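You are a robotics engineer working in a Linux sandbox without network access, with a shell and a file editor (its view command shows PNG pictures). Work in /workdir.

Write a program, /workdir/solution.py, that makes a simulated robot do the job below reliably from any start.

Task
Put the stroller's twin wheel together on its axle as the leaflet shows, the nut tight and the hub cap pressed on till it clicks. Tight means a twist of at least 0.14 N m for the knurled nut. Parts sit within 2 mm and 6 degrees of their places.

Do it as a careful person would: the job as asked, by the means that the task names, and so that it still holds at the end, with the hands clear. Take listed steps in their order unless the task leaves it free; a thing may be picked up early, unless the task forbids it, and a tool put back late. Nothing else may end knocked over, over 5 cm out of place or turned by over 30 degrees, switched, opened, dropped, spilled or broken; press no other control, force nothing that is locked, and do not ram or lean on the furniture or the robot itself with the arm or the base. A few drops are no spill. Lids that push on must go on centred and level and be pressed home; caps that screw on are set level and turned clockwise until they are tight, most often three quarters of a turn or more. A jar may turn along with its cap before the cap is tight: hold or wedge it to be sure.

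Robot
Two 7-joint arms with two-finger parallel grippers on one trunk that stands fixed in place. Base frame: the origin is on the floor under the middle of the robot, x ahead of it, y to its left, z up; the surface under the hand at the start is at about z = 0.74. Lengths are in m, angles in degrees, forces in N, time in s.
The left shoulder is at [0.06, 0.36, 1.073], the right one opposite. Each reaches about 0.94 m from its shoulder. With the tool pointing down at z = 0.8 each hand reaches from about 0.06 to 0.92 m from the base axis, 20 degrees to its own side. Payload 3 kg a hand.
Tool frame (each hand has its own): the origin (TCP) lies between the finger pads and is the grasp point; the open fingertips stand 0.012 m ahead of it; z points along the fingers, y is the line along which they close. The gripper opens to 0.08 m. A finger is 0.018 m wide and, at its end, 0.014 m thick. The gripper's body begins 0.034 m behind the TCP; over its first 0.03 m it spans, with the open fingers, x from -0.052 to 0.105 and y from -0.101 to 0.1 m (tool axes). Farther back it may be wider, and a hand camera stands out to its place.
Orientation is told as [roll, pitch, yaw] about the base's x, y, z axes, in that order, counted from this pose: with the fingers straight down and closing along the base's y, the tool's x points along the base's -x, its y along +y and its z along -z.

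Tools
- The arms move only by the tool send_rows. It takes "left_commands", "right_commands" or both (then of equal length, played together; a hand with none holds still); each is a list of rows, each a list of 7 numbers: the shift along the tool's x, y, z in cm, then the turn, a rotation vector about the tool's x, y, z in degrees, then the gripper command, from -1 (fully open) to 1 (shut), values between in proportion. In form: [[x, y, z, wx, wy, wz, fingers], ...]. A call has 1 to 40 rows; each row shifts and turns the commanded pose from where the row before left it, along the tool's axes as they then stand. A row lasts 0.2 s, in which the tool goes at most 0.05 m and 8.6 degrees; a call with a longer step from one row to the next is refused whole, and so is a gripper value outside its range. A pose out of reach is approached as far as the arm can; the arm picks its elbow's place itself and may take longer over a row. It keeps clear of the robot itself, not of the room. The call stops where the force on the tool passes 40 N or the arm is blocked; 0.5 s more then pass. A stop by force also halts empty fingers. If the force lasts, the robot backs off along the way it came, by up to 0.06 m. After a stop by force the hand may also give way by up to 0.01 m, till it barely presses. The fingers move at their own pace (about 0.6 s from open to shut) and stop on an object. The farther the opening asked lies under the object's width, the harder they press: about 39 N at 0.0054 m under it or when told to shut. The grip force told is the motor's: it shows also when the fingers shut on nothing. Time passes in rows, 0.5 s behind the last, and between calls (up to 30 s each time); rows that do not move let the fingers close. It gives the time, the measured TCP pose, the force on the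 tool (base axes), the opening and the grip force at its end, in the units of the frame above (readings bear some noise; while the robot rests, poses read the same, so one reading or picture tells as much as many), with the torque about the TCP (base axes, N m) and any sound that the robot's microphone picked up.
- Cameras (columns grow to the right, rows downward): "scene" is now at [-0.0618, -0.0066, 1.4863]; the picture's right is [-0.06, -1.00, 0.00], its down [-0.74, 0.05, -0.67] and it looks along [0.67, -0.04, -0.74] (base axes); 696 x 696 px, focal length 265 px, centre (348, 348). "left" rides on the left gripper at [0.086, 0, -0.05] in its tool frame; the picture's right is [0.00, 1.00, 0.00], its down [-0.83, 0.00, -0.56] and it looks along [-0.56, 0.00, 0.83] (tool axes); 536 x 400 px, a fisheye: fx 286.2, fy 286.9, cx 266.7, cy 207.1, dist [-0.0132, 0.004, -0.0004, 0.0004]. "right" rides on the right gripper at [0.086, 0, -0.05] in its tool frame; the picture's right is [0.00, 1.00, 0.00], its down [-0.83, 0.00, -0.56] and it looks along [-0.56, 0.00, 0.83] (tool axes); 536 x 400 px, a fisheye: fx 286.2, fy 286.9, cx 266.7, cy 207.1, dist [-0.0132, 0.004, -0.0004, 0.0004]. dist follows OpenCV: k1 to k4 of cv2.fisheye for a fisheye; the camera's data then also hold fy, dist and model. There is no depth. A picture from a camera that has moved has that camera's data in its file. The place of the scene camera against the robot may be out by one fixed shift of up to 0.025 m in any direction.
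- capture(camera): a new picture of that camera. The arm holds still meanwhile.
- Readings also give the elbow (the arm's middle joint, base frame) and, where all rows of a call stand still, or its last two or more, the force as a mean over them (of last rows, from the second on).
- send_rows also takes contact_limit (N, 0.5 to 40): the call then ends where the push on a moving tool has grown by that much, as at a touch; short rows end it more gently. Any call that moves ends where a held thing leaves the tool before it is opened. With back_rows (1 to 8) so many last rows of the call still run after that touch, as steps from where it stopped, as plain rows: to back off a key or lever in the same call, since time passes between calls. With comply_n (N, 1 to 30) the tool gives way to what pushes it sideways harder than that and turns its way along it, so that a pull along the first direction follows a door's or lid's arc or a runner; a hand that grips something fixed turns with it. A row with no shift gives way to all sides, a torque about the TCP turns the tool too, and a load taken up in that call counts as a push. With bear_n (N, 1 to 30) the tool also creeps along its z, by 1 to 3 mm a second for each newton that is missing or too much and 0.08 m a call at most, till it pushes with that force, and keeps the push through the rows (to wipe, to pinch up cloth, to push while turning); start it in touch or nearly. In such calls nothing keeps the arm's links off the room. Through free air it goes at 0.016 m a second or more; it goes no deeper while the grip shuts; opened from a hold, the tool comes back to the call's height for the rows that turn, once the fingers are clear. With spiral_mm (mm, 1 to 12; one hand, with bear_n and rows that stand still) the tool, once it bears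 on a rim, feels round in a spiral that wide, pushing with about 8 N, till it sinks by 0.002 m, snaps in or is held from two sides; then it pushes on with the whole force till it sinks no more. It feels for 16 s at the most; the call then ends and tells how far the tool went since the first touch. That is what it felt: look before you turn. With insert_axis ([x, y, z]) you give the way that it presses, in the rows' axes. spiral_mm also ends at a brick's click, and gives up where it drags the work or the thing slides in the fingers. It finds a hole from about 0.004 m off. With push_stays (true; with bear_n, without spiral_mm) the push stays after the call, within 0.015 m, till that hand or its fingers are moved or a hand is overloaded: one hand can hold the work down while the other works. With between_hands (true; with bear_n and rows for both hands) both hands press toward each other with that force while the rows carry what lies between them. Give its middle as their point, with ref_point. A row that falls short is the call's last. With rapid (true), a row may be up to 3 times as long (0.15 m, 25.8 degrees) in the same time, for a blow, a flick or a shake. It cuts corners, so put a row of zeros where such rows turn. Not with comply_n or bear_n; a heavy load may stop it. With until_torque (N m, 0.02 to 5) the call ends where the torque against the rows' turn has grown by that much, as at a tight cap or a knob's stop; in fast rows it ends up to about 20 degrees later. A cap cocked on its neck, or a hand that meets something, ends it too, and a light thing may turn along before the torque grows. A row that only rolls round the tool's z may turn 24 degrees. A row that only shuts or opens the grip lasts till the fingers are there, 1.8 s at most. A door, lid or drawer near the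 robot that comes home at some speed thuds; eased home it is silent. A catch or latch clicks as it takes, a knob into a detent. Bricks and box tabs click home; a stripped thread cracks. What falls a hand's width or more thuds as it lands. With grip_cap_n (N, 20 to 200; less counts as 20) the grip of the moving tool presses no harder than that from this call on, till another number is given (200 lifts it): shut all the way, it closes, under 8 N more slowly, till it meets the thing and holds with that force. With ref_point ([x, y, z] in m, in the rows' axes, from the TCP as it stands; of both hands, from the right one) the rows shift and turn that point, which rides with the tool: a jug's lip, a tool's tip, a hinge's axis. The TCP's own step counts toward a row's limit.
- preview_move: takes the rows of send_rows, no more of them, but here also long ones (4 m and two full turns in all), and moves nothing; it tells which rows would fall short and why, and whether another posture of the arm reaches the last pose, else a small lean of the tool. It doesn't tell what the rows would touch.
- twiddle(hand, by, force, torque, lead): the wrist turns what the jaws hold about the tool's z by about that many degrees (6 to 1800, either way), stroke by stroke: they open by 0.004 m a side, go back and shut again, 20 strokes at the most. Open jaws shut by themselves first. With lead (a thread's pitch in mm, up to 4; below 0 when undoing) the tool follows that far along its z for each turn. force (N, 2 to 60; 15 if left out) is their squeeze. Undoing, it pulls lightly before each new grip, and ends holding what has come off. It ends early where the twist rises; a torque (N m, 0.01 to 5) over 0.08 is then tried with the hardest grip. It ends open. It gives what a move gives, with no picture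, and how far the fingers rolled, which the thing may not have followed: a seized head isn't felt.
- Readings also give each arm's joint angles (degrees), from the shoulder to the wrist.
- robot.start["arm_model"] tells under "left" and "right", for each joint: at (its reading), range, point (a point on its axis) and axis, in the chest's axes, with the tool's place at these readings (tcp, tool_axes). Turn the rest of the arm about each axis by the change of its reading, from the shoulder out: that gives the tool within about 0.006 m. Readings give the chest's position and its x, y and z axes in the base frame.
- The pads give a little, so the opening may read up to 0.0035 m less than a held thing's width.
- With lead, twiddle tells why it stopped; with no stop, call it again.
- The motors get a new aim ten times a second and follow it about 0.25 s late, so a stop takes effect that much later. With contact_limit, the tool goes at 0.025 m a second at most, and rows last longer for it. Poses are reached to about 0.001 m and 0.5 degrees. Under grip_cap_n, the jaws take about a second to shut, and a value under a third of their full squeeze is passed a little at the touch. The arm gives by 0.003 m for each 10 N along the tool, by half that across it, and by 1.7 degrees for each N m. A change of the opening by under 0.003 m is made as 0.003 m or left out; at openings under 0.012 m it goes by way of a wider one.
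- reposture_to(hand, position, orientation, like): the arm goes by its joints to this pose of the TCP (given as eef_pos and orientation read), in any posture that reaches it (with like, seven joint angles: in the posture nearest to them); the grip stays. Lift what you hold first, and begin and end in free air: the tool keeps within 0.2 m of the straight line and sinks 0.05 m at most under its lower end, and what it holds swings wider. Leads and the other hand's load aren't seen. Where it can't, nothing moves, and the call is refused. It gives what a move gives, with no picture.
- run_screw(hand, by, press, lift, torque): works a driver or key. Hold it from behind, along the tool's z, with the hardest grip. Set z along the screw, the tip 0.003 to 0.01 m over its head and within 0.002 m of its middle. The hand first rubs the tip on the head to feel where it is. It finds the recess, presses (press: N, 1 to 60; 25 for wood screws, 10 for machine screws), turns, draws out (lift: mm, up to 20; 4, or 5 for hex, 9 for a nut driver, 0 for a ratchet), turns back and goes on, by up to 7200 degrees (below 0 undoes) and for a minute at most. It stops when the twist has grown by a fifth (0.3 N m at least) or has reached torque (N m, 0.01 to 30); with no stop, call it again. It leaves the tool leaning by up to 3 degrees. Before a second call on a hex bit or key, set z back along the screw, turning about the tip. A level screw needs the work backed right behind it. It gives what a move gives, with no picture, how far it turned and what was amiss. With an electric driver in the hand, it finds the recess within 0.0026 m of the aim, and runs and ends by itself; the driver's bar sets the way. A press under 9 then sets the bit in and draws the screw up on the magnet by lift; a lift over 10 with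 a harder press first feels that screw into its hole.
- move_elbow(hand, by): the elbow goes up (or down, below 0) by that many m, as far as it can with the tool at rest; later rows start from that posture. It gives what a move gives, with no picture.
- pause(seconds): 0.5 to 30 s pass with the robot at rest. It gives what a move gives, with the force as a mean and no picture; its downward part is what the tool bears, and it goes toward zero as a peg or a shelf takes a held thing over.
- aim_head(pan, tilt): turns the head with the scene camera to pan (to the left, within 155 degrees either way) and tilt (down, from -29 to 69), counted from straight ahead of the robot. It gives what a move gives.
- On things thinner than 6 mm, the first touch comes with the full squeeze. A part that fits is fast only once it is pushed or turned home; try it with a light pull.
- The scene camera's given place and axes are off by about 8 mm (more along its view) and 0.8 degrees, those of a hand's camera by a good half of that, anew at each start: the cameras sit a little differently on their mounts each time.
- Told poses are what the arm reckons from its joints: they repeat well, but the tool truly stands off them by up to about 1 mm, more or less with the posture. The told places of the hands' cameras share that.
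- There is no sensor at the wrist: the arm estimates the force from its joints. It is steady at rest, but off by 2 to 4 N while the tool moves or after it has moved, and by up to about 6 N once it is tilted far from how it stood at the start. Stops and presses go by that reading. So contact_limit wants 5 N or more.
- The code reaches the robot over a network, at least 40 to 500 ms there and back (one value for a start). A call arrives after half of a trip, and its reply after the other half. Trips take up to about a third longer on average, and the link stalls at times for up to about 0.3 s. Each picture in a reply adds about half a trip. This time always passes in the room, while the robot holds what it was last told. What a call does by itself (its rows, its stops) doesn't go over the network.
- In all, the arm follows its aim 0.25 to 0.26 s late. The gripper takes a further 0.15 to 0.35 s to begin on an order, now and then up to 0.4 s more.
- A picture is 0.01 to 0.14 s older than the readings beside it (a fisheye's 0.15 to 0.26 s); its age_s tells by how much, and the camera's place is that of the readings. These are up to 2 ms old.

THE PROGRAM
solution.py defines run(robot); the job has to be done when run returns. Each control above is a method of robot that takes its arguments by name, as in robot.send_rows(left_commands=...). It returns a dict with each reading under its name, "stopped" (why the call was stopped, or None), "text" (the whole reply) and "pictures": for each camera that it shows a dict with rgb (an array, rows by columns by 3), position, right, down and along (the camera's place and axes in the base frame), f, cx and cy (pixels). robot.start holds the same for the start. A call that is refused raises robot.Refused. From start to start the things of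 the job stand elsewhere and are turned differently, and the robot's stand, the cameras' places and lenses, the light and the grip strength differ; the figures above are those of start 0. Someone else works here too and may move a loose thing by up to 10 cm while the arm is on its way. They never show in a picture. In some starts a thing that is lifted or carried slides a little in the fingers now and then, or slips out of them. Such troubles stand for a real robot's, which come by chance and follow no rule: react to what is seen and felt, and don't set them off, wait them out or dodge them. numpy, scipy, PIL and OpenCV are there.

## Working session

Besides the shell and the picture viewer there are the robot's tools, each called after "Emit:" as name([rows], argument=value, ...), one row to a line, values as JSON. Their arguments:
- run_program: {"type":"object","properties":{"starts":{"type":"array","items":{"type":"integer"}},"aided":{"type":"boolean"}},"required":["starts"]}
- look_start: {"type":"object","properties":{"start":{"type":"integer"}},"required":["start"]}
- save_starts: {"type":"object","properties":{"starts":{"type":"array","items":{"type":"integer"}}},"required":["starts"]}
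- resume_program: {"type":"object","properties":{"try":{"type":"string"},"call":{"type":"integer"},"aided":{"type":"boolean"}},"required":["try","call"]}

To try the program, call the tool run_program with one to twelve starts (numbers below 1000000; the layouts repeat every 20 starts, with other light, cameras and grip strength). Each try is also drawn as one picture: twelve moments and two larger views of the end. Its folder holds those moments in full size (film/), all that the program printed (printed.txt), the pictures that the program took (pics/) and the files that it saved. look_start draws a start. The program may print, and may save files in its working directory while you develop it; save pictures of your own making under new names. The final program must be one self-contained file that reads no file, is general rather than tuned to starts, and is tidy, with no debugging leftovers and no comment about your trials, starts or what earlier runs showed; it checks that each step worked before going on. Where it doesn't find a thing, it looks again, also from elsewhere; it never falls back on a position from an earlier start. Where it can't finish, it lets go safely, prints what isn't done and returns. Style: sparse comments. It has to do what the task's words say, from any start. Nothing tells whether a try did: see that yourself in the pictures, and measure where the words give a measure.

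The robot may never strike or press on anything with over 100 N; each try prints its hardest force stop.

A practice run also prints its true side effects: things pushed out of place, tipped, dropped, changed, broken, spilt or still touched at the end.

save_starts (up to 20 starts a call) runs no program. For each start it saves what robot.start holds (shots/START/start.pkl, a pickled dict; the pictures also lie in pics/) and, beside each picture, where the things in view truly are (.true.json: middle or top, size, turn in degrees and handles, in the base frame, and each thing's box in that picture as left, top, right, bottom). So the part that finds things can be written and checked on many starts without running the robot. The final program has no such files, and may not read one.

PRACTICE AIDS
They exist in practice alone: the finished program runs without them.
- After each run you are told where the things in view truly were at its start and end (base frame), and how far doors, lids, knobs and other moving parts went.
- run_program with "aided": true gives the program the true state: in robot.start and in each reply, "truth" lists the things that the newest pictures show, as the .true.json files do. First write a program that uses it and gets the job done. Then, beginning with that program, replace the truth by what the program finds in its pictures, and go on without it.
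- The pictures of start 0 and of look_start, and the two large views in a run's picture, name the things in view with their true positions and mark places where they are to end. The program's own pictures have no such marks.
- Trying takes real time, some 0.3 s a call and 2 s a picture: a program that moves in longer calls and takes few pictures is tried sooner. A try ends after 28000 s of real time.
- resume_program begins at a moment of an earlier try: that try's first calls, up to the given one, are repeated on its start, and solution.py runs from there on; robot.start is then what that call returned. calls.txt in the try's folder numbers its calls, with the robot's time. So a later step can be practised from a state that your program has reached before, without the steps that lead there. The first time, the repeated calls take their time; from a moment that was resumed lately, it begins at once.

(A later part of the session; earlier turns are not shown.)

```bash
cd /workdir; cat src/10_vision.py
```

```text
"""Puts the stroller's twin wheel together on its axle, in the order of the leaflet."""
from copy import copy
from dataclasses import dataclass, field
from functools import cached_property

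import cv2
import numpy as np
from scipy.spatial.transform import Rotation

MM = 0.001
TABLE = 0.74
BOARD = 0.75
STAND = 0.758
UP = np.array([0.0, 0.0, 1.0])
TOOL_DOWN = np.diag([-1.0, 1.0, -1.0])
FINGERTIP = 12 * MM
SIDE = {"left": 1, "right": -1}


def unit(v):
    return v / (np.linalg.norm(v, axis=-1, keepdims=True) + 1e-12)


def turn(rotvec):
    return Rotation.from_rotvec(rotvec).as_matrix()


def yaw_turn(degrees):
    return turn(np.radians(degrees) * UP)


def swing(a, b):
    """Rotation vector of the shortest turn from direction a to direction b."""
    normal = np.cross(a, b)
    return unit(normal) * np.arctan2(np.linalg.norm(normal), a @ b)


def angle(a, b):
    return np.degrees(np.linalg.norm(swing(a, b)))


def apart(a, b):
    return np.linalg.norm((np.asarray(a)[..., :2] - np.asarray(b)[..., :2]), axis=-1)


@dataclass
class Pose:
    p: np.ndarray
    R: np.ndarray = field(default_factory=lambda: np.eye(3))

    def __matmul__(self, other):
        return Pose(self.place(other.p), self.R @ other.R)

    def inverse(self):
        return Pose(-self.p @ self.R, self.R.T)

    def place(self, points):
        return points @ self.R.T + self.p

    def local(self, points):
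        return (points - self.p) @ self.R

    def moved(self, step):
        return Pose(self.p + step[:3], turn(step[3:]) @ self.R)

    def shifted(self, shift):
        return Pose(self.p + shift, self.R)

    def step_from(self, other):
        return np.r_[self.p - other.p, Rotation.from_matrix(self.R @ other.R.T).as_rotvec()]

    @property
    def axis(self):
        return self.R[:, 2]

    @property
    def tilt(self):
        return angle(self.axis, UP)


# ---------------------------------------------------------------- pictures

class View:
    """A fisheye picture of a hand camera, with the pose of the tool that took it."""

    def __init__(self, picture, tool, opening, mount_fix, cast=None):
        self.picture, self.tool, self.opening, self.cast = picture, tool, opening, cast
        self.rgb = np.asarray(picture["rgb"], np.float32)
        axes = np.array([picture["right"], picture["down"], picture["along"]]).T
        self.told = Pose(np.array(picture["position"], float), Rotation.from_matrix(axes).as_matrix())
        self.remount(mount_fix)

    def remount(self, fix):
        self.camera = self.told @ Pose(fix[:3], turn(fix[3:]))

    def in_hand(self):
        """The same view with the tool's frame for its world."""
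        view = copy(self)
        view.camera, view.tool = self.tool.inverse() @ self.camera, Pose(np.zeros(3))
        return view

    def project(self, points):
        pic = self.picture
        q = self.camera.local(points)
        r = np.hypot(q[..., 0], q[..., 1]) + 1e-12
        t = np.arctan2(r, q[..., 2])
        scale = t * np.polyval([*pic["dist"][::-1], 1.0], t * t) / r
        return np.stack([pic["f"] * scale * q[..., 0] + pic["cx"],
                         pic["fy"] * scale * q[..., 1] + pic["cy"]], -1)

    def sample(self, uv, image=None, method=cv2.INTER_CUBIC):
        uv = uv.astype(np.float32)
        return cv2.remap(self.rgb if image is None else image, uv[..., 0], uv[..., 1],
                         method, borderMode=cv2.BORDER_REPLICATE)

    @cached_property
    def slopes(self):
        """Colour gradients along columns and rows, as contrasts."""
        smooth = cv2.GaussianBlur(self.rgb, (0, 0), 0.9)
        level = cv2.GaussianBlur(smooth.mean(-1), (0, 0), 2.5)[..., None] + 25
        return [cv2.Sobel(smooth, cv2.CV_32F, *d) / 4 / level for d in ((1, 0), (0, 1))]

    def along_sight(self, point, z):
        """The point at height z that looks the same as the given one."""
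        ray = point - self.camera.p
        return self.camera.p + ray * (z - self.camera.p[2]) / ray[2]

    def sees(self, points, margin=1 * MM):
        """Which points lie in the picture and are not hidden by the gripper."""
        uv = self.project(points)
        rows, cols = self.rgb.shape[:2]
        seen = (np.abs(uv - [cols / 2, rows / 2]) < [cols / 2 - 3, rows / 2 - 3]).all(-1)
        seen &= np.hypot(uv[..., 0] - self.picture["cx"], uv[..., 1] - self.picture["cy"]) < 295
        eye = self.tool.local(self.camera.p)
        ray = self.tool.local(points) - eye
        seen &= ray[..., 2] > -0.40 * ray[..., 0]
        inward = 1 / np.where(np.abs(ray) < 1e-9, 1e-9, ray)
        half = self.opening / 2
        for side in (1, -1):
            for out0, out1, z0, z1 in ((0, 15, -10, 12), (9, 30, -34, -4)):
                low = np.array([-9 * MM - margin, side * (half + out0 * MM - margin), z0 * MM - margin])
                high = np.array([9 * MM + margin, side * (half + out1 * MM + margin), z1 * MM + margin])
                a, b = (low - eye) * inward, (high - eye) * inward
                enter, leave = np.minimum(a, b).max(-1), np.maximum(a, b).min(-1)
                seen &= (enter > leave) | (enter > 1) | (leave < 0)
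        return seen


# ---------------------------------------------------------------- part models

ANY = (0.0, 0.0, 0.0)
BRIGHTER = (0.58, 0.58, 0.58)
DARKER = (-0.58, -0.58, -0.58)
WARMER = (0.7, 0.0, -0.7)
COOLER = (-0.7, 0.0, 0.7)
BLUER = (-0.2, 0.0, 1.0)
LESS_RED = (-0.82, 0.41, 0.41)


@dataclass
class Circle:
    """A circular edge (mm from the middle of the top face); tint is the colour change outward."""
    radius: float
    z: float = 0.0
    tint: tuple = ANY
    face: int = 1
    wall: bool = False
    count: int = 48

    def points(self, eye):
        phi = (np.arange(self.count) + 0.5) * 2 * np.pi / self.count
        out = np.stack([np.cos(phi), np.sin(phi), 0 * phi], -1)
        at = (self.radius * out + self.z * UP) * MM
        sight = unit(eye - at)
        shown = self.face * sight[:, 2] > 0.12
        if self.wall:
            shown |= (sight * out).sum(-1) > 0.2
        return at[shown], np.cross(UP, out)[shown], out[shown]


@dataclass
class Wall:
    """The two outlines of a cylinder between two heights."""
    radius: float
    top: float
    bottom: float
    tint: tuple = ANY
    count: int = 8

    def points(self, eye):
        radius, away = self.radius * MM, np.hypot(eye[0], eye[1])
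        if away < 1.2 * radius or away < 0.25 * np.linalg.norm(eye):
            return (np.zeros((0, 3)),) * 3
        phi = np.arctan2(eye[1], eye[0]) + np.repeat([1, -1], self.count) * np.arccos(radius / away)
        out = np.stack([np.cos(phi), np.sin(phi), 0 * phi], -1)
        z = np.tile(np.linspace(self.top, self.bottom, self.count), 2)
        return radius * out + z[:, None] * MM * UP, np.tile(UP, (len(z), 1)), out


def outline(radius, height, tint=ANY, count=48):
    return [Circle(radius - 0.2, -0.3, tint, wall=True, count=count),
            Circle(radius, -height, tint, face=-1, wall=True, count=count),
            Wall(radius, -0.15 * height, -0.85 * height, tint, count=10)]


@dataclass(eq=False)
class Kind:
    """A kind of part. Its frame lies in the middle of its top face; bands are its colours by radius."""
    name: str
    count: int
    radius: float
    height: float
    width: float
    depth: float
    edges: list
    bands: list
    rests_on: float = BOARD

    @property
    def sweep(self):
        return PEDAL + 14 * MM if self is BRACKET else self.radius


RIM = Circle(56, -1.2, BRIGHTER, count=96)
ROD = Wall(4, 85, 20, count=16)
ROD_LENGTH = 88 * MM
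WHEEL_BANDS = [("dark", 51.5, 55, 0.5), ("pale", 58, 66, 0.5), ("pale", 30, 54, -0.5)]

AXLE = Kind("axle wheel", 1, 70 * MM, 26 * MM, 8 * MM, 22 * MM, [RIM], WHEEL_BANDS)
WHEEL = Kind("loose wheel", 1, 70 * MM, 26 * MM, 34.5 * MM, 6.5 * MM, [RIM], WHEEL_BANDS)
RING = Kind("brake ring", 1, 26 * MM, 8 * MM, 51 * MM, 6.5 * MM,
            [Circle(21.1, 0, LESS_RED, count=60), Circle(4.4, 0, BRIGHTER, count=24)],
            [("red", 6, 22, 1), ("red", 31, 36, -1)])
WASHER = Kind("washer", 3, 10.5 * MM, 3 * MM, 20 * MM, 6 * MM,
              [Circle(10.5, 0, DARKER), Circle(4.5, 0, BRIGHTER, count=24)],
              [("pale", 5.5, 9, 1), ("pale", 12, 15, -1), ("pale", 0, 2.5, -0.5), ("dark", 0, 2.5, -0.3)], STAND)
BEARING = Kind("bearing", 2, 11 * MM, 7 * MM, 21 * MM, 8 * MM,
               [Circle(9.35, 0.5, COOLER), Circle(5.95, 0.5, WARMER, count=32)],
               [("seal", 6.5, 9, 1.3), ("seal", 12, 16, -1), ("seal", 0, 4, -0.5)], STAND)
SPACER = Kind("spacer sleeve", 1, 7 * MM, 22 * MM, 13 * MM, 12 * MM,
              [*outline(6.9, 21.7, BLUER, 32), Circle(4.25, 0, BRIGHTER, count=24),
               Circle(4.25, -22, BRIGHTER, face=-1, count=24)],
              [("brass", 0, 6.5, 1), ("brass", 18, 24, -1), ("other", 18, 24, -0.4)])
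BRACKET = Kind("leg bracket", 1, 19 * MM, 32 * MM, 37.5 * MM, 9 * MM,
               [Circle(18.9, 0.4), Circle(11.15, 0, BRIGHTER), Circle(8, -5.5, count=24)],
               [("red", 0, 9, 1), ("red", 22, 28, -1)])
NUT = Kind("knurled nut", 1, 14 * MM, 12 * MM, 27 * MM, 9 * MM,
           [Circle(13.55, 0), Circle(4.4, -0.3, BRIGHTER, count=24)],
           [("grey", 6.5, 11.5, 0.7), ("dark", 0, 2.5, 0.2), ("grey", 19, 23, -0.5), ("other", 21, 27, -0.5)])
CAP = Kind("hub cap", 1, 22 * MM, 29 * MM, 43 * MM, 14 * MM,
           outline(22, 29),
           [("grey", 0, 18, 1), ("other", 35, 42, -1.2), ("dark", 0, 18, -2)])
PEDAL = 81 * MM


# ---------------------------------------------------------------- fitting models to edges

class Trace:
    """The edges of a model that a view should show, and where it shows them."""

    def __init__(self, edges, pose, view):
        eye = pose.local(view.camera.p)
        parts = [e.points(eye) for e in edges]
        at, along, out = (np.concatenate([p[i] for p in parts]) for i in range(3))
        edge = np.concatenate([np.full(len(p[0]), i) for i, p in enumerate(parts)])
        seen = view.sees(pose.place(at))
        self.view, self.at, self.edge = view, at[seen], edge[seen]
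        self.tint = np.array([e.tint for e in edges])[self.edge]
        self.uv, ahead, outside = (view.project(pose.place(self.at + 1e-4 * d))
                                   for d in (0, along[seen], out[seen]))
        normal = unit(ahead - self.uv)[:, ::-1] * [1, -1]
        self.normal = normal * np.where((normal * (outside - self.uv)).sum(-1) < 0, -1, 1)[:, None]

    def strength(self, change):
        tint = self.tint[:, None, :]
        return np.where(tint.any(-1), (change * tint).sum(-1), np.linalg.norm(change, axis=-1))

    def sweep(self, pose, shifts):
        """How well the picture's gradients suit the model at each shift from the pose."""
        if len(self.at) < 12:
            return np.zeros(len(shifts))
        uv = self.view.project(pose.place(self.at)[:, None] + shifts)
        gx, gy = (self.view.sample(uv, g, cv2.INTER_LINEAR) for g in self.view.slopes)
        nx, ny = self.normal.T[:, :, None, None].astype(np.float32)
        excess = self.strength(gx * nx + gy * ny) - np.linalg.norm(gx * ny - gy * nx, axis=-1)
        return np.sqrt((excess / 0.4).clip(0, 1)).sum(0) / max(len(self.at), 40)

    def measure(self, reach):
        """Finds the edge along each normal; found holds the weights of the points."""
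        self.target, self.found = self.uv, np.zeros(len(self.uv))
        if not len(self.uv):
            return self
        steps = np.arange(-np.ceil(reach) - 1.5, np.ceil(reach) + 1.6, 0.5)
        line = self.uv[:, None] + steps[:, None] * self.normal[:, None]
        across = self.normal[:, None, ::-1] * [1, -1]
        colour = sum(self.view.sample(line + k * across) for k in (-1, 0, 1)) / 3
        size = self.strength(colour[:, 4:] - colour[:, :-4])
        contrast = size / (colour.mean((1, 2))[:, None] + 25)
        steps = steps[3:-3]
        before, here, after = size[:, :-2], size[:, 1:-1], size[:, 2:]
        merit = np.sqrt(contrast[:, 1:-1].clip(0, 1.5)) * np.exp(-0.5 * (steps / reach) ** 2)
        merit *= (here >= before) & (here > after)
        pick = np.arange(len(merit)), merit.argmax(1)
        shift = 0.25 * (before[pick] - after[pick]) / np.minimum(before[pick] - 2 * here[pick] + after[pick], -1e-6)
        self.target = self.uv + (steps[pick[1]] + shift.clip(-0.3, 0.3))[:, None] * self.normal
        self.found = (merit[pick] > 0) * ((contrast[:, 1:-1][pick] - 0.05) / 0.15).clip(0, 1)
        return self

    def misses(self, pose):
        return ((self.view.project(pose.place(self.at)) - self.target) * self.normal).sum(-1)

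    def weights(self, pose, limit):
        return self.found * (1 - (self.misses(pose) / limit) ** 2).clip(0) ** 2


def gauss_newton(residuals, x, steps=1):
    for _ in range(steps):
        r = residuals(x)
        jacobian = np.stack([(residuals(x + d) - r) / 1e-6 for d in 1e-6 * np.eye(len(x))], -1)
        x = x - np.linalg.lstsq(jacobian, r, rcond=None)[0]
    return x


def leeway(x, y, z, roll, pitch, yaw):
    """Spread of a pose, from mm and degrees."""
    return np.r_[np.array([x, y, z]) * MM, np.radians([roll, pitch, yaw])]


def fit(edges, views, pose, spread, expected=None, reaches=(3, 2, 1.5, 1.2)):
    """Draws a pose onto the edges in the views. Returns it and the share of edges found."""
    expected = expected or pose
    for reach in reaches:
        traces = [Trace(edges, pose, v).measure(reach) for v in views]
        for limit in (2.0 * reach, 1.0 * reach):
            roots = [np.sqrt(t.weights(pose, limit)) for t in traces]

            def residuals(step):
                tried = pose.moved(step)
                return np.concatenate([w * t.misses(tried) for w, t in zip(roots, traces)]
                                      + [tried.step_from(expected) / spread])

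            pose = pose.moved(gauss_newton(residuals, np.zeros(6)))
    agree = np.concatenate([t.weights(pose, 1.5) for t in traces])
    return pose, agree.sum() / max(len(agree), 24)


def lattice(spans, step):
    """Shifts on a regular grid, given in mm."""
    axes = [np.arange(-(s // step), s // step + 1) * step * MM for s in spans]
    return np.stack(np.meshgrid(*axes), -1).reshape(-1, 3)


def best_guesses(edges, view, guesses, shifts, keep):
    """Slides each guess to where it suits the view best, and keeps the best of them."""
    ranked = []
    for guess in guesses:
        scores = Trace(edges, guess, view).sweep(guess, shifts)
        ranked.append((scores.max(), guess.shifted(shifts[scores.argmax()])))
    return [pose for _, pose in sorted(ranked, key=lambda r: -r[0])[:keep]]
```

```bash
cd /workdir; cat src/20_find.py src/30_bench.py
```

```text
# ---------------------------------------------------------------- finding things by colour

def ramp(value, zero, one):
    return np.clip((value - zero) / (one - zero), 0, 1)


def tones(rgb):
    """Warmth, rosiness and lightness of colours."""
    r, g, b = np.moveaxis(np.log(rgb.clip(0) + 8), -1, 0)
    return np.stack([(r - b) / 2, r + b - 2 * g, (r + g + b) / 3], -1)


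def colour_cast(views):
    """A camera's tones of a neutral grey, taken from the blue board."""
    seen = np.concatenate([tones(v.rgb[:280:4, ::4]).reshape(-1, 3) for v in views])
    blue = seen[(seen[:, 0] < -0.07) & (seen[:, 2] > 4.0)]
    return np.median(blue, 0) + [0.20, 0.01, 0] if len(blue) > 200 else np.array([0.02, 0.02, 4.65])


def colours(rgb, cast):
    warm, rosy, light = np.moveaxis(tones(rgb) - cast.astype(np.float32), -1, 0)
    neutral = ramp(np.abs(warm), 0.15, 0.08) * ramp(np.abs(rosy), 0.2, 0.1)
    red, brass = ramp(rosy, 0.35, 0.6), ramp(rosy, -0.35, -0.6)
    wood = ramp(warm, 0.12, 0.2) * ramp(warm, 0.62, 0.52) * ramp(rosy, -0.03, -0.09) * (1 - brass)
    board = ramp(warm, -0.09, -0.14) * ramp(light, -1.3, -1.0)
    return {"red": red, "brass": brass, "wood": wood, "board": board, "other": 1 - wood - board,
            "seal": ramp(warm, 0.05, 0.15) * (1 - wood) * (1 - red) * (1 - brass),
            "grey": neutral * ramp(light, -0.75, -0.5),
            "pale": neutral * ramp(light, -0.4, -0.1),
            "dark": ramp(light, -0.35, -0.65)}


class Grid:
    """A raster over the table: rows run along x and columns along y."""

    def __init__(self, low, high, cell):
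        self.low, self.cell = np.array(low, float), cell
        self.shape = tuple(((np.array(high) - self.low) / cell).astype(int) + 1)

    def points(self, z):
        xy = np.moveaxis(np.indices(self.shape), 0, -1) * self.cell + self.low
        return np.dstack([xy, np.full(self.shape, z)])

    def index(self, points):
        cells = np.rint((points[..., :2] - self.low) / self.cell).astype(int)
        return cells[..., 0].clip(0, self.shape[0] - 1), cells[..., 1].clip(0, self.shape[1] - 1)

    def top_view(self, view, z):
        """The colour classes as they would lie at height z, and where they are seen."""
        points = self.points(z)
        seen = view.sees(points[::3, ::3], margin=4 * MM).repeat(3, 0).repeat(3, 1)
        return colours(view.sample(view.project(points)), view.cast), seen[:self.shape[0], :self.shape[1]]

    def band(self, inner, outer):
        n = int(outer * MM / self.cell) + 1
        r = np.hypot(*np.mgrid[-n:n + 1, -n:n + 1]) * self.cell / MM
        soft = self.cell / MM / 2
        kernel = ramp(r, outer + soft, outer - soft) * (ramp(r, inner - soft, inner + soft) if inner else 1)
        return (kernel / kernel.sum()).astype(np.float32)


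WORK_LOW, WORK_HIGH = np.array([0.25, -0.62]), np.array([1.05, 0.62])


@dataclass(eq=False)
class Thing:
    kind: Kind
    pose: Pose
    score: float = 0.0
    view: View = None

    @property
    def middle(self):
        return self.pose.place(-self.kind.height / 2 * UP)

    @property
    def foot(self):
        """The height of its lowest point."""
        slant = np.sin(np.radians(self.pose.tilt))
        if self.kind in (AXLE, WHEEL):
            return self.middle[2] - 57 * MM * slant - self.kind.height / 2
        return self.middle[2] - self.kind.radius * slant - self.kind.height / 2 * abs(self.pose.axis[2])

    def discs(self):
        """Upright cylinders that hold its shape, each as the middle of its top and a radius."""
        kind, pose = self.kind, self.pose
        top = 2 * self.middle[2] - self.foot
        slant = np.sin(np.radians(pose.tilt))
        shape = [(np.r_[self.middle[:2], top], np.hypot(kind.radius, kind.height / 2 * slant))]
        if kind is AXLE:
            shape += [(pose.place(z * ROD_LENGTH * UP), 5 * MM) for z in (0.4, 0.7, 1)]
        if kind is BRACKET:
            shape += [(pose.place(np.array([x, 0, -4]) * MM), 12 * MM) for x in range(-84, 76, 6)]
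            shape += [(pose.place(np.array([PEDAL, 0, 0])), 19 * MM)]
        return shape


def sightings(kind, view, around=None, span=0.14):
    """The places in a view whose colours suit a kind of part, the best first."""
    centre, span = (view.camera.p, 0.42) if around is None else (around, span + kind.radius)
    low, high = np.maximum(centre[:2] - span, WORK_LOW), np.minimum(centre[:2] + span, WORK_HIGH)
    grid = Grid(low, np.maximum(high, low + 0.05), 1.3 * MM if kind.radius < 15 * MM else 2 * MM)
    z = kind.rests_on + kind.height * (0.6 if kind in (SPACER, BRACKET, CAP) else 1)
    classes, seen = grid.top_view(view, z)
    seen = seen.astype(np.float32)
    score, cover = 0, 1
    for colour, inner, outer, weight in kind.bands:
        kernel = grid.band(inner, outer)
        shown = cv2.filter2D(seen, -1, kernel, borderType=cv2.BORDER_CONSTANT)
        amount = cv2.filter2D(classes[colour] * seen, -1, kernel, borderType=cv2.BORDER_CONSTANT)
        score, cover = score + weight * amount / np.maximum(shown, 0.3), np.minimum(cover, shown)
    score = cv2.GaussianBlur(score * ramp(cover, 0.45, 0.85), (0, 0), 1.0)
    size = 2 * int(max(kind.radius, 15 * MM) / grid.cell) + 1
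    peaks = (score > 0.25) & (score >= cv2.dilate(score, np.ones((size, size), np.uint8)))
    places = grid.points(z)
    found = [Thing(kind, Pose(places[i, j]), float(score[i, j]), view) for i, j in np.argwhere(peaks)]
    if kind is BRACKET:
        found = [bracket_from_pedal(t, grid, classes["pale"] * seen) for t in found]
    return sorted(found, key=lambda t: -t.score)


def bracket_from_pedal(pedal, grid, pale):
    """Follows the pale bar that leaves the red pedal. The bracket's x axis points at the pedal."""
    yaws = np.radians(np.arange(0, 360, 2))
    along = np.stack([np.cos(yaws), np.sin(yaws)], -1)[:, None, None]
    across = along[..., ::-1] * [-1, 1]
    lengths = np.r_[22:66:4, 98:160:4][:, None, None] * MM

    def amount(offsets):
        at = pedal.pose.p[:2] - lengths * along + np.array(offsets)[:, None] * MM * across
        return pale[grid.index(at)].mean((1, 2))

    bar = amount([-8, -4, 0, 4, 8]) - 0.6 * amount([-30, -24, 24, 30]) - 0.1 * amount([-16, 16])
    best = bar.argmax()
    R = turn(yaws[best] * UP)
    top = pedal.pose.p - PEDAL * R[:, 0]
    top[2] = BOARD + BRACKET.height
    return Thing(BRACKET, Pose(top, R), min(pedal.score + 0.3, 1.0) * bar[best], pedal.view)


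# ---------------------------------------------------------------- measuring a part's pose

def resting(kind, axis, level, sighting):
    """The pose of a part with that axis which rests at that level, where it was sighted."""
    thing = Thing(kind, Pose(np.zeros(3), turn(swing(UP, axis)) @ sighting.pose.R))
    middle_z = level + thing.middle[2] - thing.foot
    shown = kind.height * (0 if kind in (SPACER, CAP) else 0.5) * axis
    if kind is BRACKET:
        return thing.pose.shifted(np.r_[sighting.pose.p[:2], middle_z] - thing.middle * UP)
    return thing.pose.shifted(sighting.view.along_sight(sighting.pose.p, middle_z + shown[2]) - shown - thing.middle)


def locate(sighting, views):
    """Fits a sighted part, which may lie level, lean on an edge or lie on its side."""
    kind, edges = sighting.kind, sighting.kind.edges
    levels = (TABLE, BOARD, STAND) if kind.rests_on == STAND else (TABLE, BOARD)
    compass = [yaw_turn(a)[:, 0] for a in range(0, 360, 15)]
    lean = np.arcsin(min(0.5, (BOARD - TABLE) / (1.33 * kind.radius)))
    guesses = [resting(kind, turn(k * lean * d) @ UP, TABLE, sighting) for k in (0.75, 1.3) for d in compass[::3]]
    if kind is SPACER:
        guesses = [resting(kind, d, z, sighting) for d in compass[:12] for z in levels]
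    shifts = lattice((21, 21, 0) if kind is BRACKET else (12, 12, 0), 1.2)
    reaches = (5, 3, 2, 1.5, 1.2)

    def settled(pose):
        thing = Thing(kind, pose, view=sighting.view)
        level = min(levels, key=lambda z: abs(z - thing.foot))
        axis = UP if pose.tilt < 45 else unit(pose.axis * [1, 1, 0])
        if angle(axis, pose.axis) < min(6.0, 0.45 * np.degrees(lean)) and abs(level - thing.foot) < 4.5 * MM:
            thing.pose = Pose(pose.p, turn(swing(pose.axis, axis)) @ pose.R)
            thing.pose = thing.pose.shifted((level - thing.foot) * UP)
            spread = leeway(5, 5, 0.01, 0.01, 0.01, 1) if axis is UP else leeway(5, 5, 0.3, 1, 1, 10)
            thing.pose, share = fit(edges, views, thing.pose, spread)
            thing.score = share + 0.04
        else:
            thing.pose, share = fit(edges, views, pose, leeway(5, 5, 5, 10, 10, 1), reaches=reaches[3:])
            thing.score = share - 0.1 * ramp(TABLE - thing.foot, 2 * MM, 6 * MM)
        return thing

    starts = best_guesses(edges, sighting.view, [resting(kind, UP, z, sighting) for z in levels], shifts, 3)
    starts += best_guesses(edges, sighting.view, guesses, shifts, 3)
    spread = leeway(5, 5, 3, 6, 6, 10 if kind is SPACER else 1)
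    return max((settled(fit(edges, views, s, spread, reaches=reaches)[0]) for s in starts), key=lambda t: t.score)


def face_colour(thing, views):
    """How much of a part's top face has the colour that it should have."""
    colour, inner, outer, _ = thing.kind.bands[0]
    ring = np.array([yaw_turn(a)[:, 0] for a in range(0, 360, 10)]) * (inner + outer) / 2 * MM
    points = thing.pose.place(ring)
    return np.mean([colours(v.sample(v.project(points)[None]), v.cast)[colour].mean() for v in views])


def pedal_turn(bracket, view):
    """The bracket's pose turned about its boss till its x axis points at the pedal."""
    turns = [bracket.R @ yaw_turn(a) for a in range(-24, 25)]
    patch = lattice((6, 12, 0), 3) + [PEDAL, 0, -3 * MM]
    points = np.array([patch @ R.T + bracket.p for R in turns])
    red = (colours(view.sample(view.project(points)), view.cast)["red"] * view.sees(points)).mean(1)
    best = np.flatnonzero(red >= 0.9 * red.max())
    return Pose(bracket.p, turns[best[len(best) // 2]]) if red.max() > 0.6 else bracket


def fit_in_hand(kind, hold, views):
    """Where a part lies between the jaws: it is centred there, but may have slid or swung."""
    views = [v.in_hand() for v in views]
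    best, share = fit(kind.edges, views, hold, leeway(0.7, 0.3, 0.7, 0.7, 4, 0.7))
    swung = [Pose(hold.p, turn([0, np.radians(a), 0]) @ hold.R) for a in (0, 5, -5, 10, -10, 17, -17, 26, -26)]
    share += 0.07
    for start in best_guesses(kind.edges, views[-1], swung, lattice((12, 0, 12), 0.6), 4):
        pose, found = fit(kind.edges, views, start, leeway(3, 0.3, 3, 0.7, 8, 0.7), reaches=(4, 3, 2, 1.5, 1.2))
        if found > share:
            best, share = pose, found
    return best, share


def rod_share(wheel, views):
    """How plainly an axle stands up from a wheel."""
    shares = []
    for view in views:
        pose, share = fit([RIM], [view], wheel.pose, leeway(9, 9, 9, 5, 5, 1), reaches=(14, 9, 5, 3, 2))
        if share > 0.5:
            pose, _ = fit([RIM, ROD], [view], pose, leeway(9, 9, 9, 5, 5, 1), reaches=(2, 1.5))
            shares += list(Trace([ROD], pose, view).measure(1.2).weights(pose, 1.5))
    return sum(shares) / max(len(shares), 16)


def calibrate(views, guess, fix, level):
    """Finds how a camera sits on its hand from views of one wheel. Returns the fix and the share of rim found."""
    def wheel(x):
        thing = Thing(AXLE, Pose(guess.p, turn(np.r_[x[9:], 0])))
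        return thing.pose.shifted(x[6:9] + (level - thing.foot) * UP)

    x = np.r_[fix, np.zeros(3), swing(UP, guess.axis)[:2]]
    spread = np.r_[leeway(8, 8, 10, 1, 1, 1), 0.05, 0.05, 1e-5, 0.2, 0.2]
    for reach in (18, 14, 10, 6, 4, 2, 1.5, 1.5):
        for view in views:
            view.remount(x[:6])
        traces = [Trace([RIM], wheel(x), v).measure(reach) for v in views]
        roots = [np.sqrt(t.weights(wheel(x), 1.5 * reach)) for t in traces]

        def residuals(y):
            for view in views:
                view.remount(y[:6])
            pose = wheel(y)
            return np.concatenate([w * t.misses(pose) for w, t in zip(roots, traces)] + [y / spread])

        x = gauss_newton(residuals, x, 2)
    residuals(x)
    return x[:6], wheel(x), np.concatenate([t.weights(wheel(x), 1.0) for t in traces]).mean()
# ---------------------------------------------------------------- the workbench

LOOSE = (WHEEL, BRACKET, RING, WASHER, BEARING, CAP, SPACER, NUT)
SHOULDER = {hand: np.array([0.06, 0.36 * side, 1.073]) for hand, side in SIDE.items()}
BOTH_REACH = 0.77
LEAFLET_SLOPE = np.tan(np.radians(70))


class Bench:
    """What is known of the table: its surfaces, what stands at the back and where the parts are."""

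    def __init__(self, views):
        self.grid = Grid(WORK_LOW, WORK_HIGH + [0.1, 0], 2 * MM)
        self.things, self.stands, self.stack, self.axle = [], [], [], None
        board, wood, neutral = (np.zeros(self.grid.shape, np.float32) for _ in range(3))
        for view in views:
            classes, seen = self.grid.top_view(view, BOARD)
            board = np.maximum(board, classes["board"] * seen)
            classes, seen = self.grid.top_view(view, TABLE)
            wood = np.maximum(wood, classes["wood"] * seen)
            neutral = np.maximum(neutral, classes["grey"] * seen)
        self.on_board = self.rectangle(board > 0.5)
        self.bare = np.where(self.on_board, board > 0.5, wood > 0.5)
        self.fixed = np.maximum(np.where(self.on_board, BOARD, TABLE), self.backdrop(neutral))

    @staticmethod
    def rectangle(blue):
        blue = cv2.morphologyEx(blue.astype(np.uint8), cv2.MORPH_OPEN, np.ones((5, 5), np.uint8))
        _, labels, stats, _ = cv2.connectedComponentsWithStats(blue)
        inside = np.zeros(blue.shape, np.uint8)
        if len(stats) > 1:
            large = 1 + np.flatnonzero(stats[1:, cv2.CC_STAT_AREA] > 0.2 * stats[1:, cv2.CC_STAT_AREA].max())
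            corners = cv2.boxPoints(cv2.minAreaRect(cv2.findNonZero(np.isin(labels, large).astype(np.uint8))))
            cv2.fillConvexPoly(inside, np.rint(corners).astype(np.int32), 1)
        return inside > 0

    def backdrop(self, neutral):
        """Heights of the leaflet and of whatever else stands behind the board."""
        cell = self.grid.cell
        rows, columns = (np.arange(n) for n in self.grid.shape)
        back = np.median([c.max() for c in map(np.flatnonzero, self.on_board.T) if len(c)] or [rows[-30]])
        self.back = self.grid.low[0] + back * cell
        ahead = cv2.blur((~self.bare).astype(np.float32), (1, 20), anchor=(0, 0))
        blocked = (ahead > 0.85) & ~self.bare & (rows[:, None] > back + 2)
        foot = np.where(blocked.any(0), blocked.argmax(0), rows[-1]).astype(float)
        sheet = cv2.blur(neutral, (5, 25), anchor=(2, 0))[foot.astype(int), columns] > 0.6
        sheet &= (foot < back + 0.12 / cell) & self.on_board.any(0)
        if sheet.sum() > 40:
            lines = [foot[c] + s * (columns - c) for s in np.arange(-0.2, 0.2, 0.01) for c in columns[sheet][::8]]
            line = max(lines, key=lambda f: (np.abs(f - foot)[sheet] < 1.5).sum() - (foot - f > 3)[sheet].sum())
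            first, last = columns[sheet][[0, -1]]
            sheet[max(first - 4, 0):last + 5] = True
            foot[sheet] = line[sheet]
        rise = (rows[:, None] - foot + 2) * cell * LEAFLET_SLOPE
        return TABLE + rise.clip(0, np.where(sheet, 0.28, 0.10))

    def heights(self, margin, without=None, extra=()):
        """A height map of everything, grown sideways by the margin."""
        grown = int(round(margin / self.grid.cell))
        heights = cv2.dilate(self.fixed.astype(np.float32), np.ones((2 * grown + 1,) * 2, np.uint8))
        discs = [d for t in self.things if t is not without for d in t.discs()]
        discs += [(s, 7 * MM) for s in self.stands] + list(extra)
        discs += [(self.axle.pose.p + height * UP, kind.sweep) for kind, height in self.stack]
        for top, radius in discs:
            n = int((radius + margin) / self.grid.cell) + 2
            i, j = self.grid.index(top)
            i, j = np.ogrid[max(i - n, 0):min(i + n, heights.shape[0]), max(j - n, 0):min(j + n, heights.shape[1])]
            x, y = self.grid.low - top[:2]
            inside = np.hypot(x + i * self.grid.cell, y + j * self.grid.cell) < radius + margin
            heights[i, j] = np.where(inside, np.maximum(heights[i, j], top[2]), heights[i, j])
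        return heights

    def unexplained(self, sightings, without=None):
        """Leaves out sightings off the table, and those that are really something else that is known."""
        heights = self.heights(5 * MM, without)
        heights[heights <= STAND + 1 * MM] = 0
        nearby = cv2.blur(self.bare.astype(np.float32), (101, 101))
        kept = []
        for s in sightings:
            line = np.array([s.view.along_sight(s.pose.p, z) for z in np.arange(BOARD + 5 * MM, 0.88, 3 * MM)])
            if (heights[self.grid.index(line)] < line[:, 2]).all() and nearby[self.grid.index(s.pose.p)] > 0.25:
                kept.append(s)
        return kept

    def candidates(self, kind, views, around=None, without=None):
        """Sightings of a kind, one for each place, ranked by how well the steeper views agree."""
        found = self.unexplained([s for v in views for s in sightings(kind, v, around)], without)
        for s in found:
            s.score *= 1 - 0.3 * ramp(angle(s.view.camera.p - s.pose.p, UP), 20, 60)
        places = []
        for s in sorted(found, key=lambda s: -s.score):
            if all(apart(s.pose.p, other.pose.p) > max(1.5 * kind.radius, 0.02) for other in places):
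                places.append(s)
        return places

    def take_stock(self, views, wanted):
        """Adds the wanted numbers of parts to the things that are known."""
        for kind in LOOSE:
            if wanted.get(kind):
                for sighting in self.candidates(kind, views)[:wanted[kind]]:
                    sighting.pose = resting(kind, UP, self.level_for(kind, sighting.pose.p), sighting)
                    self.things.append(sighting)

    def level_for(self, kind, place):
        return kind.rests_on if self.on_board[self.grid.index(place)] else TABLE

    def of_kind(self, kind):
        return [t for t in self.things if t.kind is kind]

    def lift_needed(self, heights, points):
        """How far each set of points has to rise to clear a height map."""
        return (heights[self.grid.index(points)] - points[..., 2]).max(-1)

    def free_spots(self, thing):
        """Bare, level places for a thing that both hands reach, the most convenient first."""
        cell = self.grid.cell
        radius = thing.kind.sweep
        others = self.heights(0, thing) > np.where(self.on_board, BOARD, TABLE) + 2 * MM
        own = np.zeros(self.grid.shape, bool)
        places = self.grid.points(0)
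        for top, size in thing.discs():
            own |= apart(places, top) < size + 20 * MM
        bare = cv2.medianBlur((self.bare | own).astype(np.uint8), 3) > 0
        room, level = (cv2.distanceTransform(m.astype(np.uint8), cv2.DIST_L2, 5) * cell
                       for m in (~others, self.on_board & bare))
        level = np.maximum(level, cell * cv2.distanceTransform((~self.on_board & bare).astype(np.uint8), cv2.DIST_L2, 5))
        places[..., 2] = np.where(self.on_board, BOARD, TABLE)
        far = np.maximum(apart(places, SHOULDER["left"]), apart(places, SHOULDER["right"]))
        near = np.minimum(apart(places, SHOULDER["left"]), apart(places, SHOULDER["right"]))
        cost = apart(places, thing.pose.p) + 0.06 * ~self.on_board + 4 * (radius + 30 * MM - level).clip(0)
        allowed = (room > radius + 15 * MM) & (level > min(radius + 8 * MM, 65 * MM)) & (places[..., 0] > 0.38)
        if thing is self.axle:
            cost += 5 * (0.16 - room).clip(0)
            allowed &= far < BOTH_REACH - 0.02
        else:
            cost += 5 * (radius + 0.05 - room).clip(0)
            allowed &= (near < 0.72) & (apart(places, self.axle.pose.p) > 0.19)
            allowed &= places[..., 0] < self.back - 0.11
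        spots = []
        while allowed.any() and len(spots) < 6:
            best = np.unravel_index(np.where(allowed, cost, np.inf).argmin(), cost.shape)
            spots.append(places[best])
            allowed &= apart(places, places[best]) > 0.05
        return spots
```

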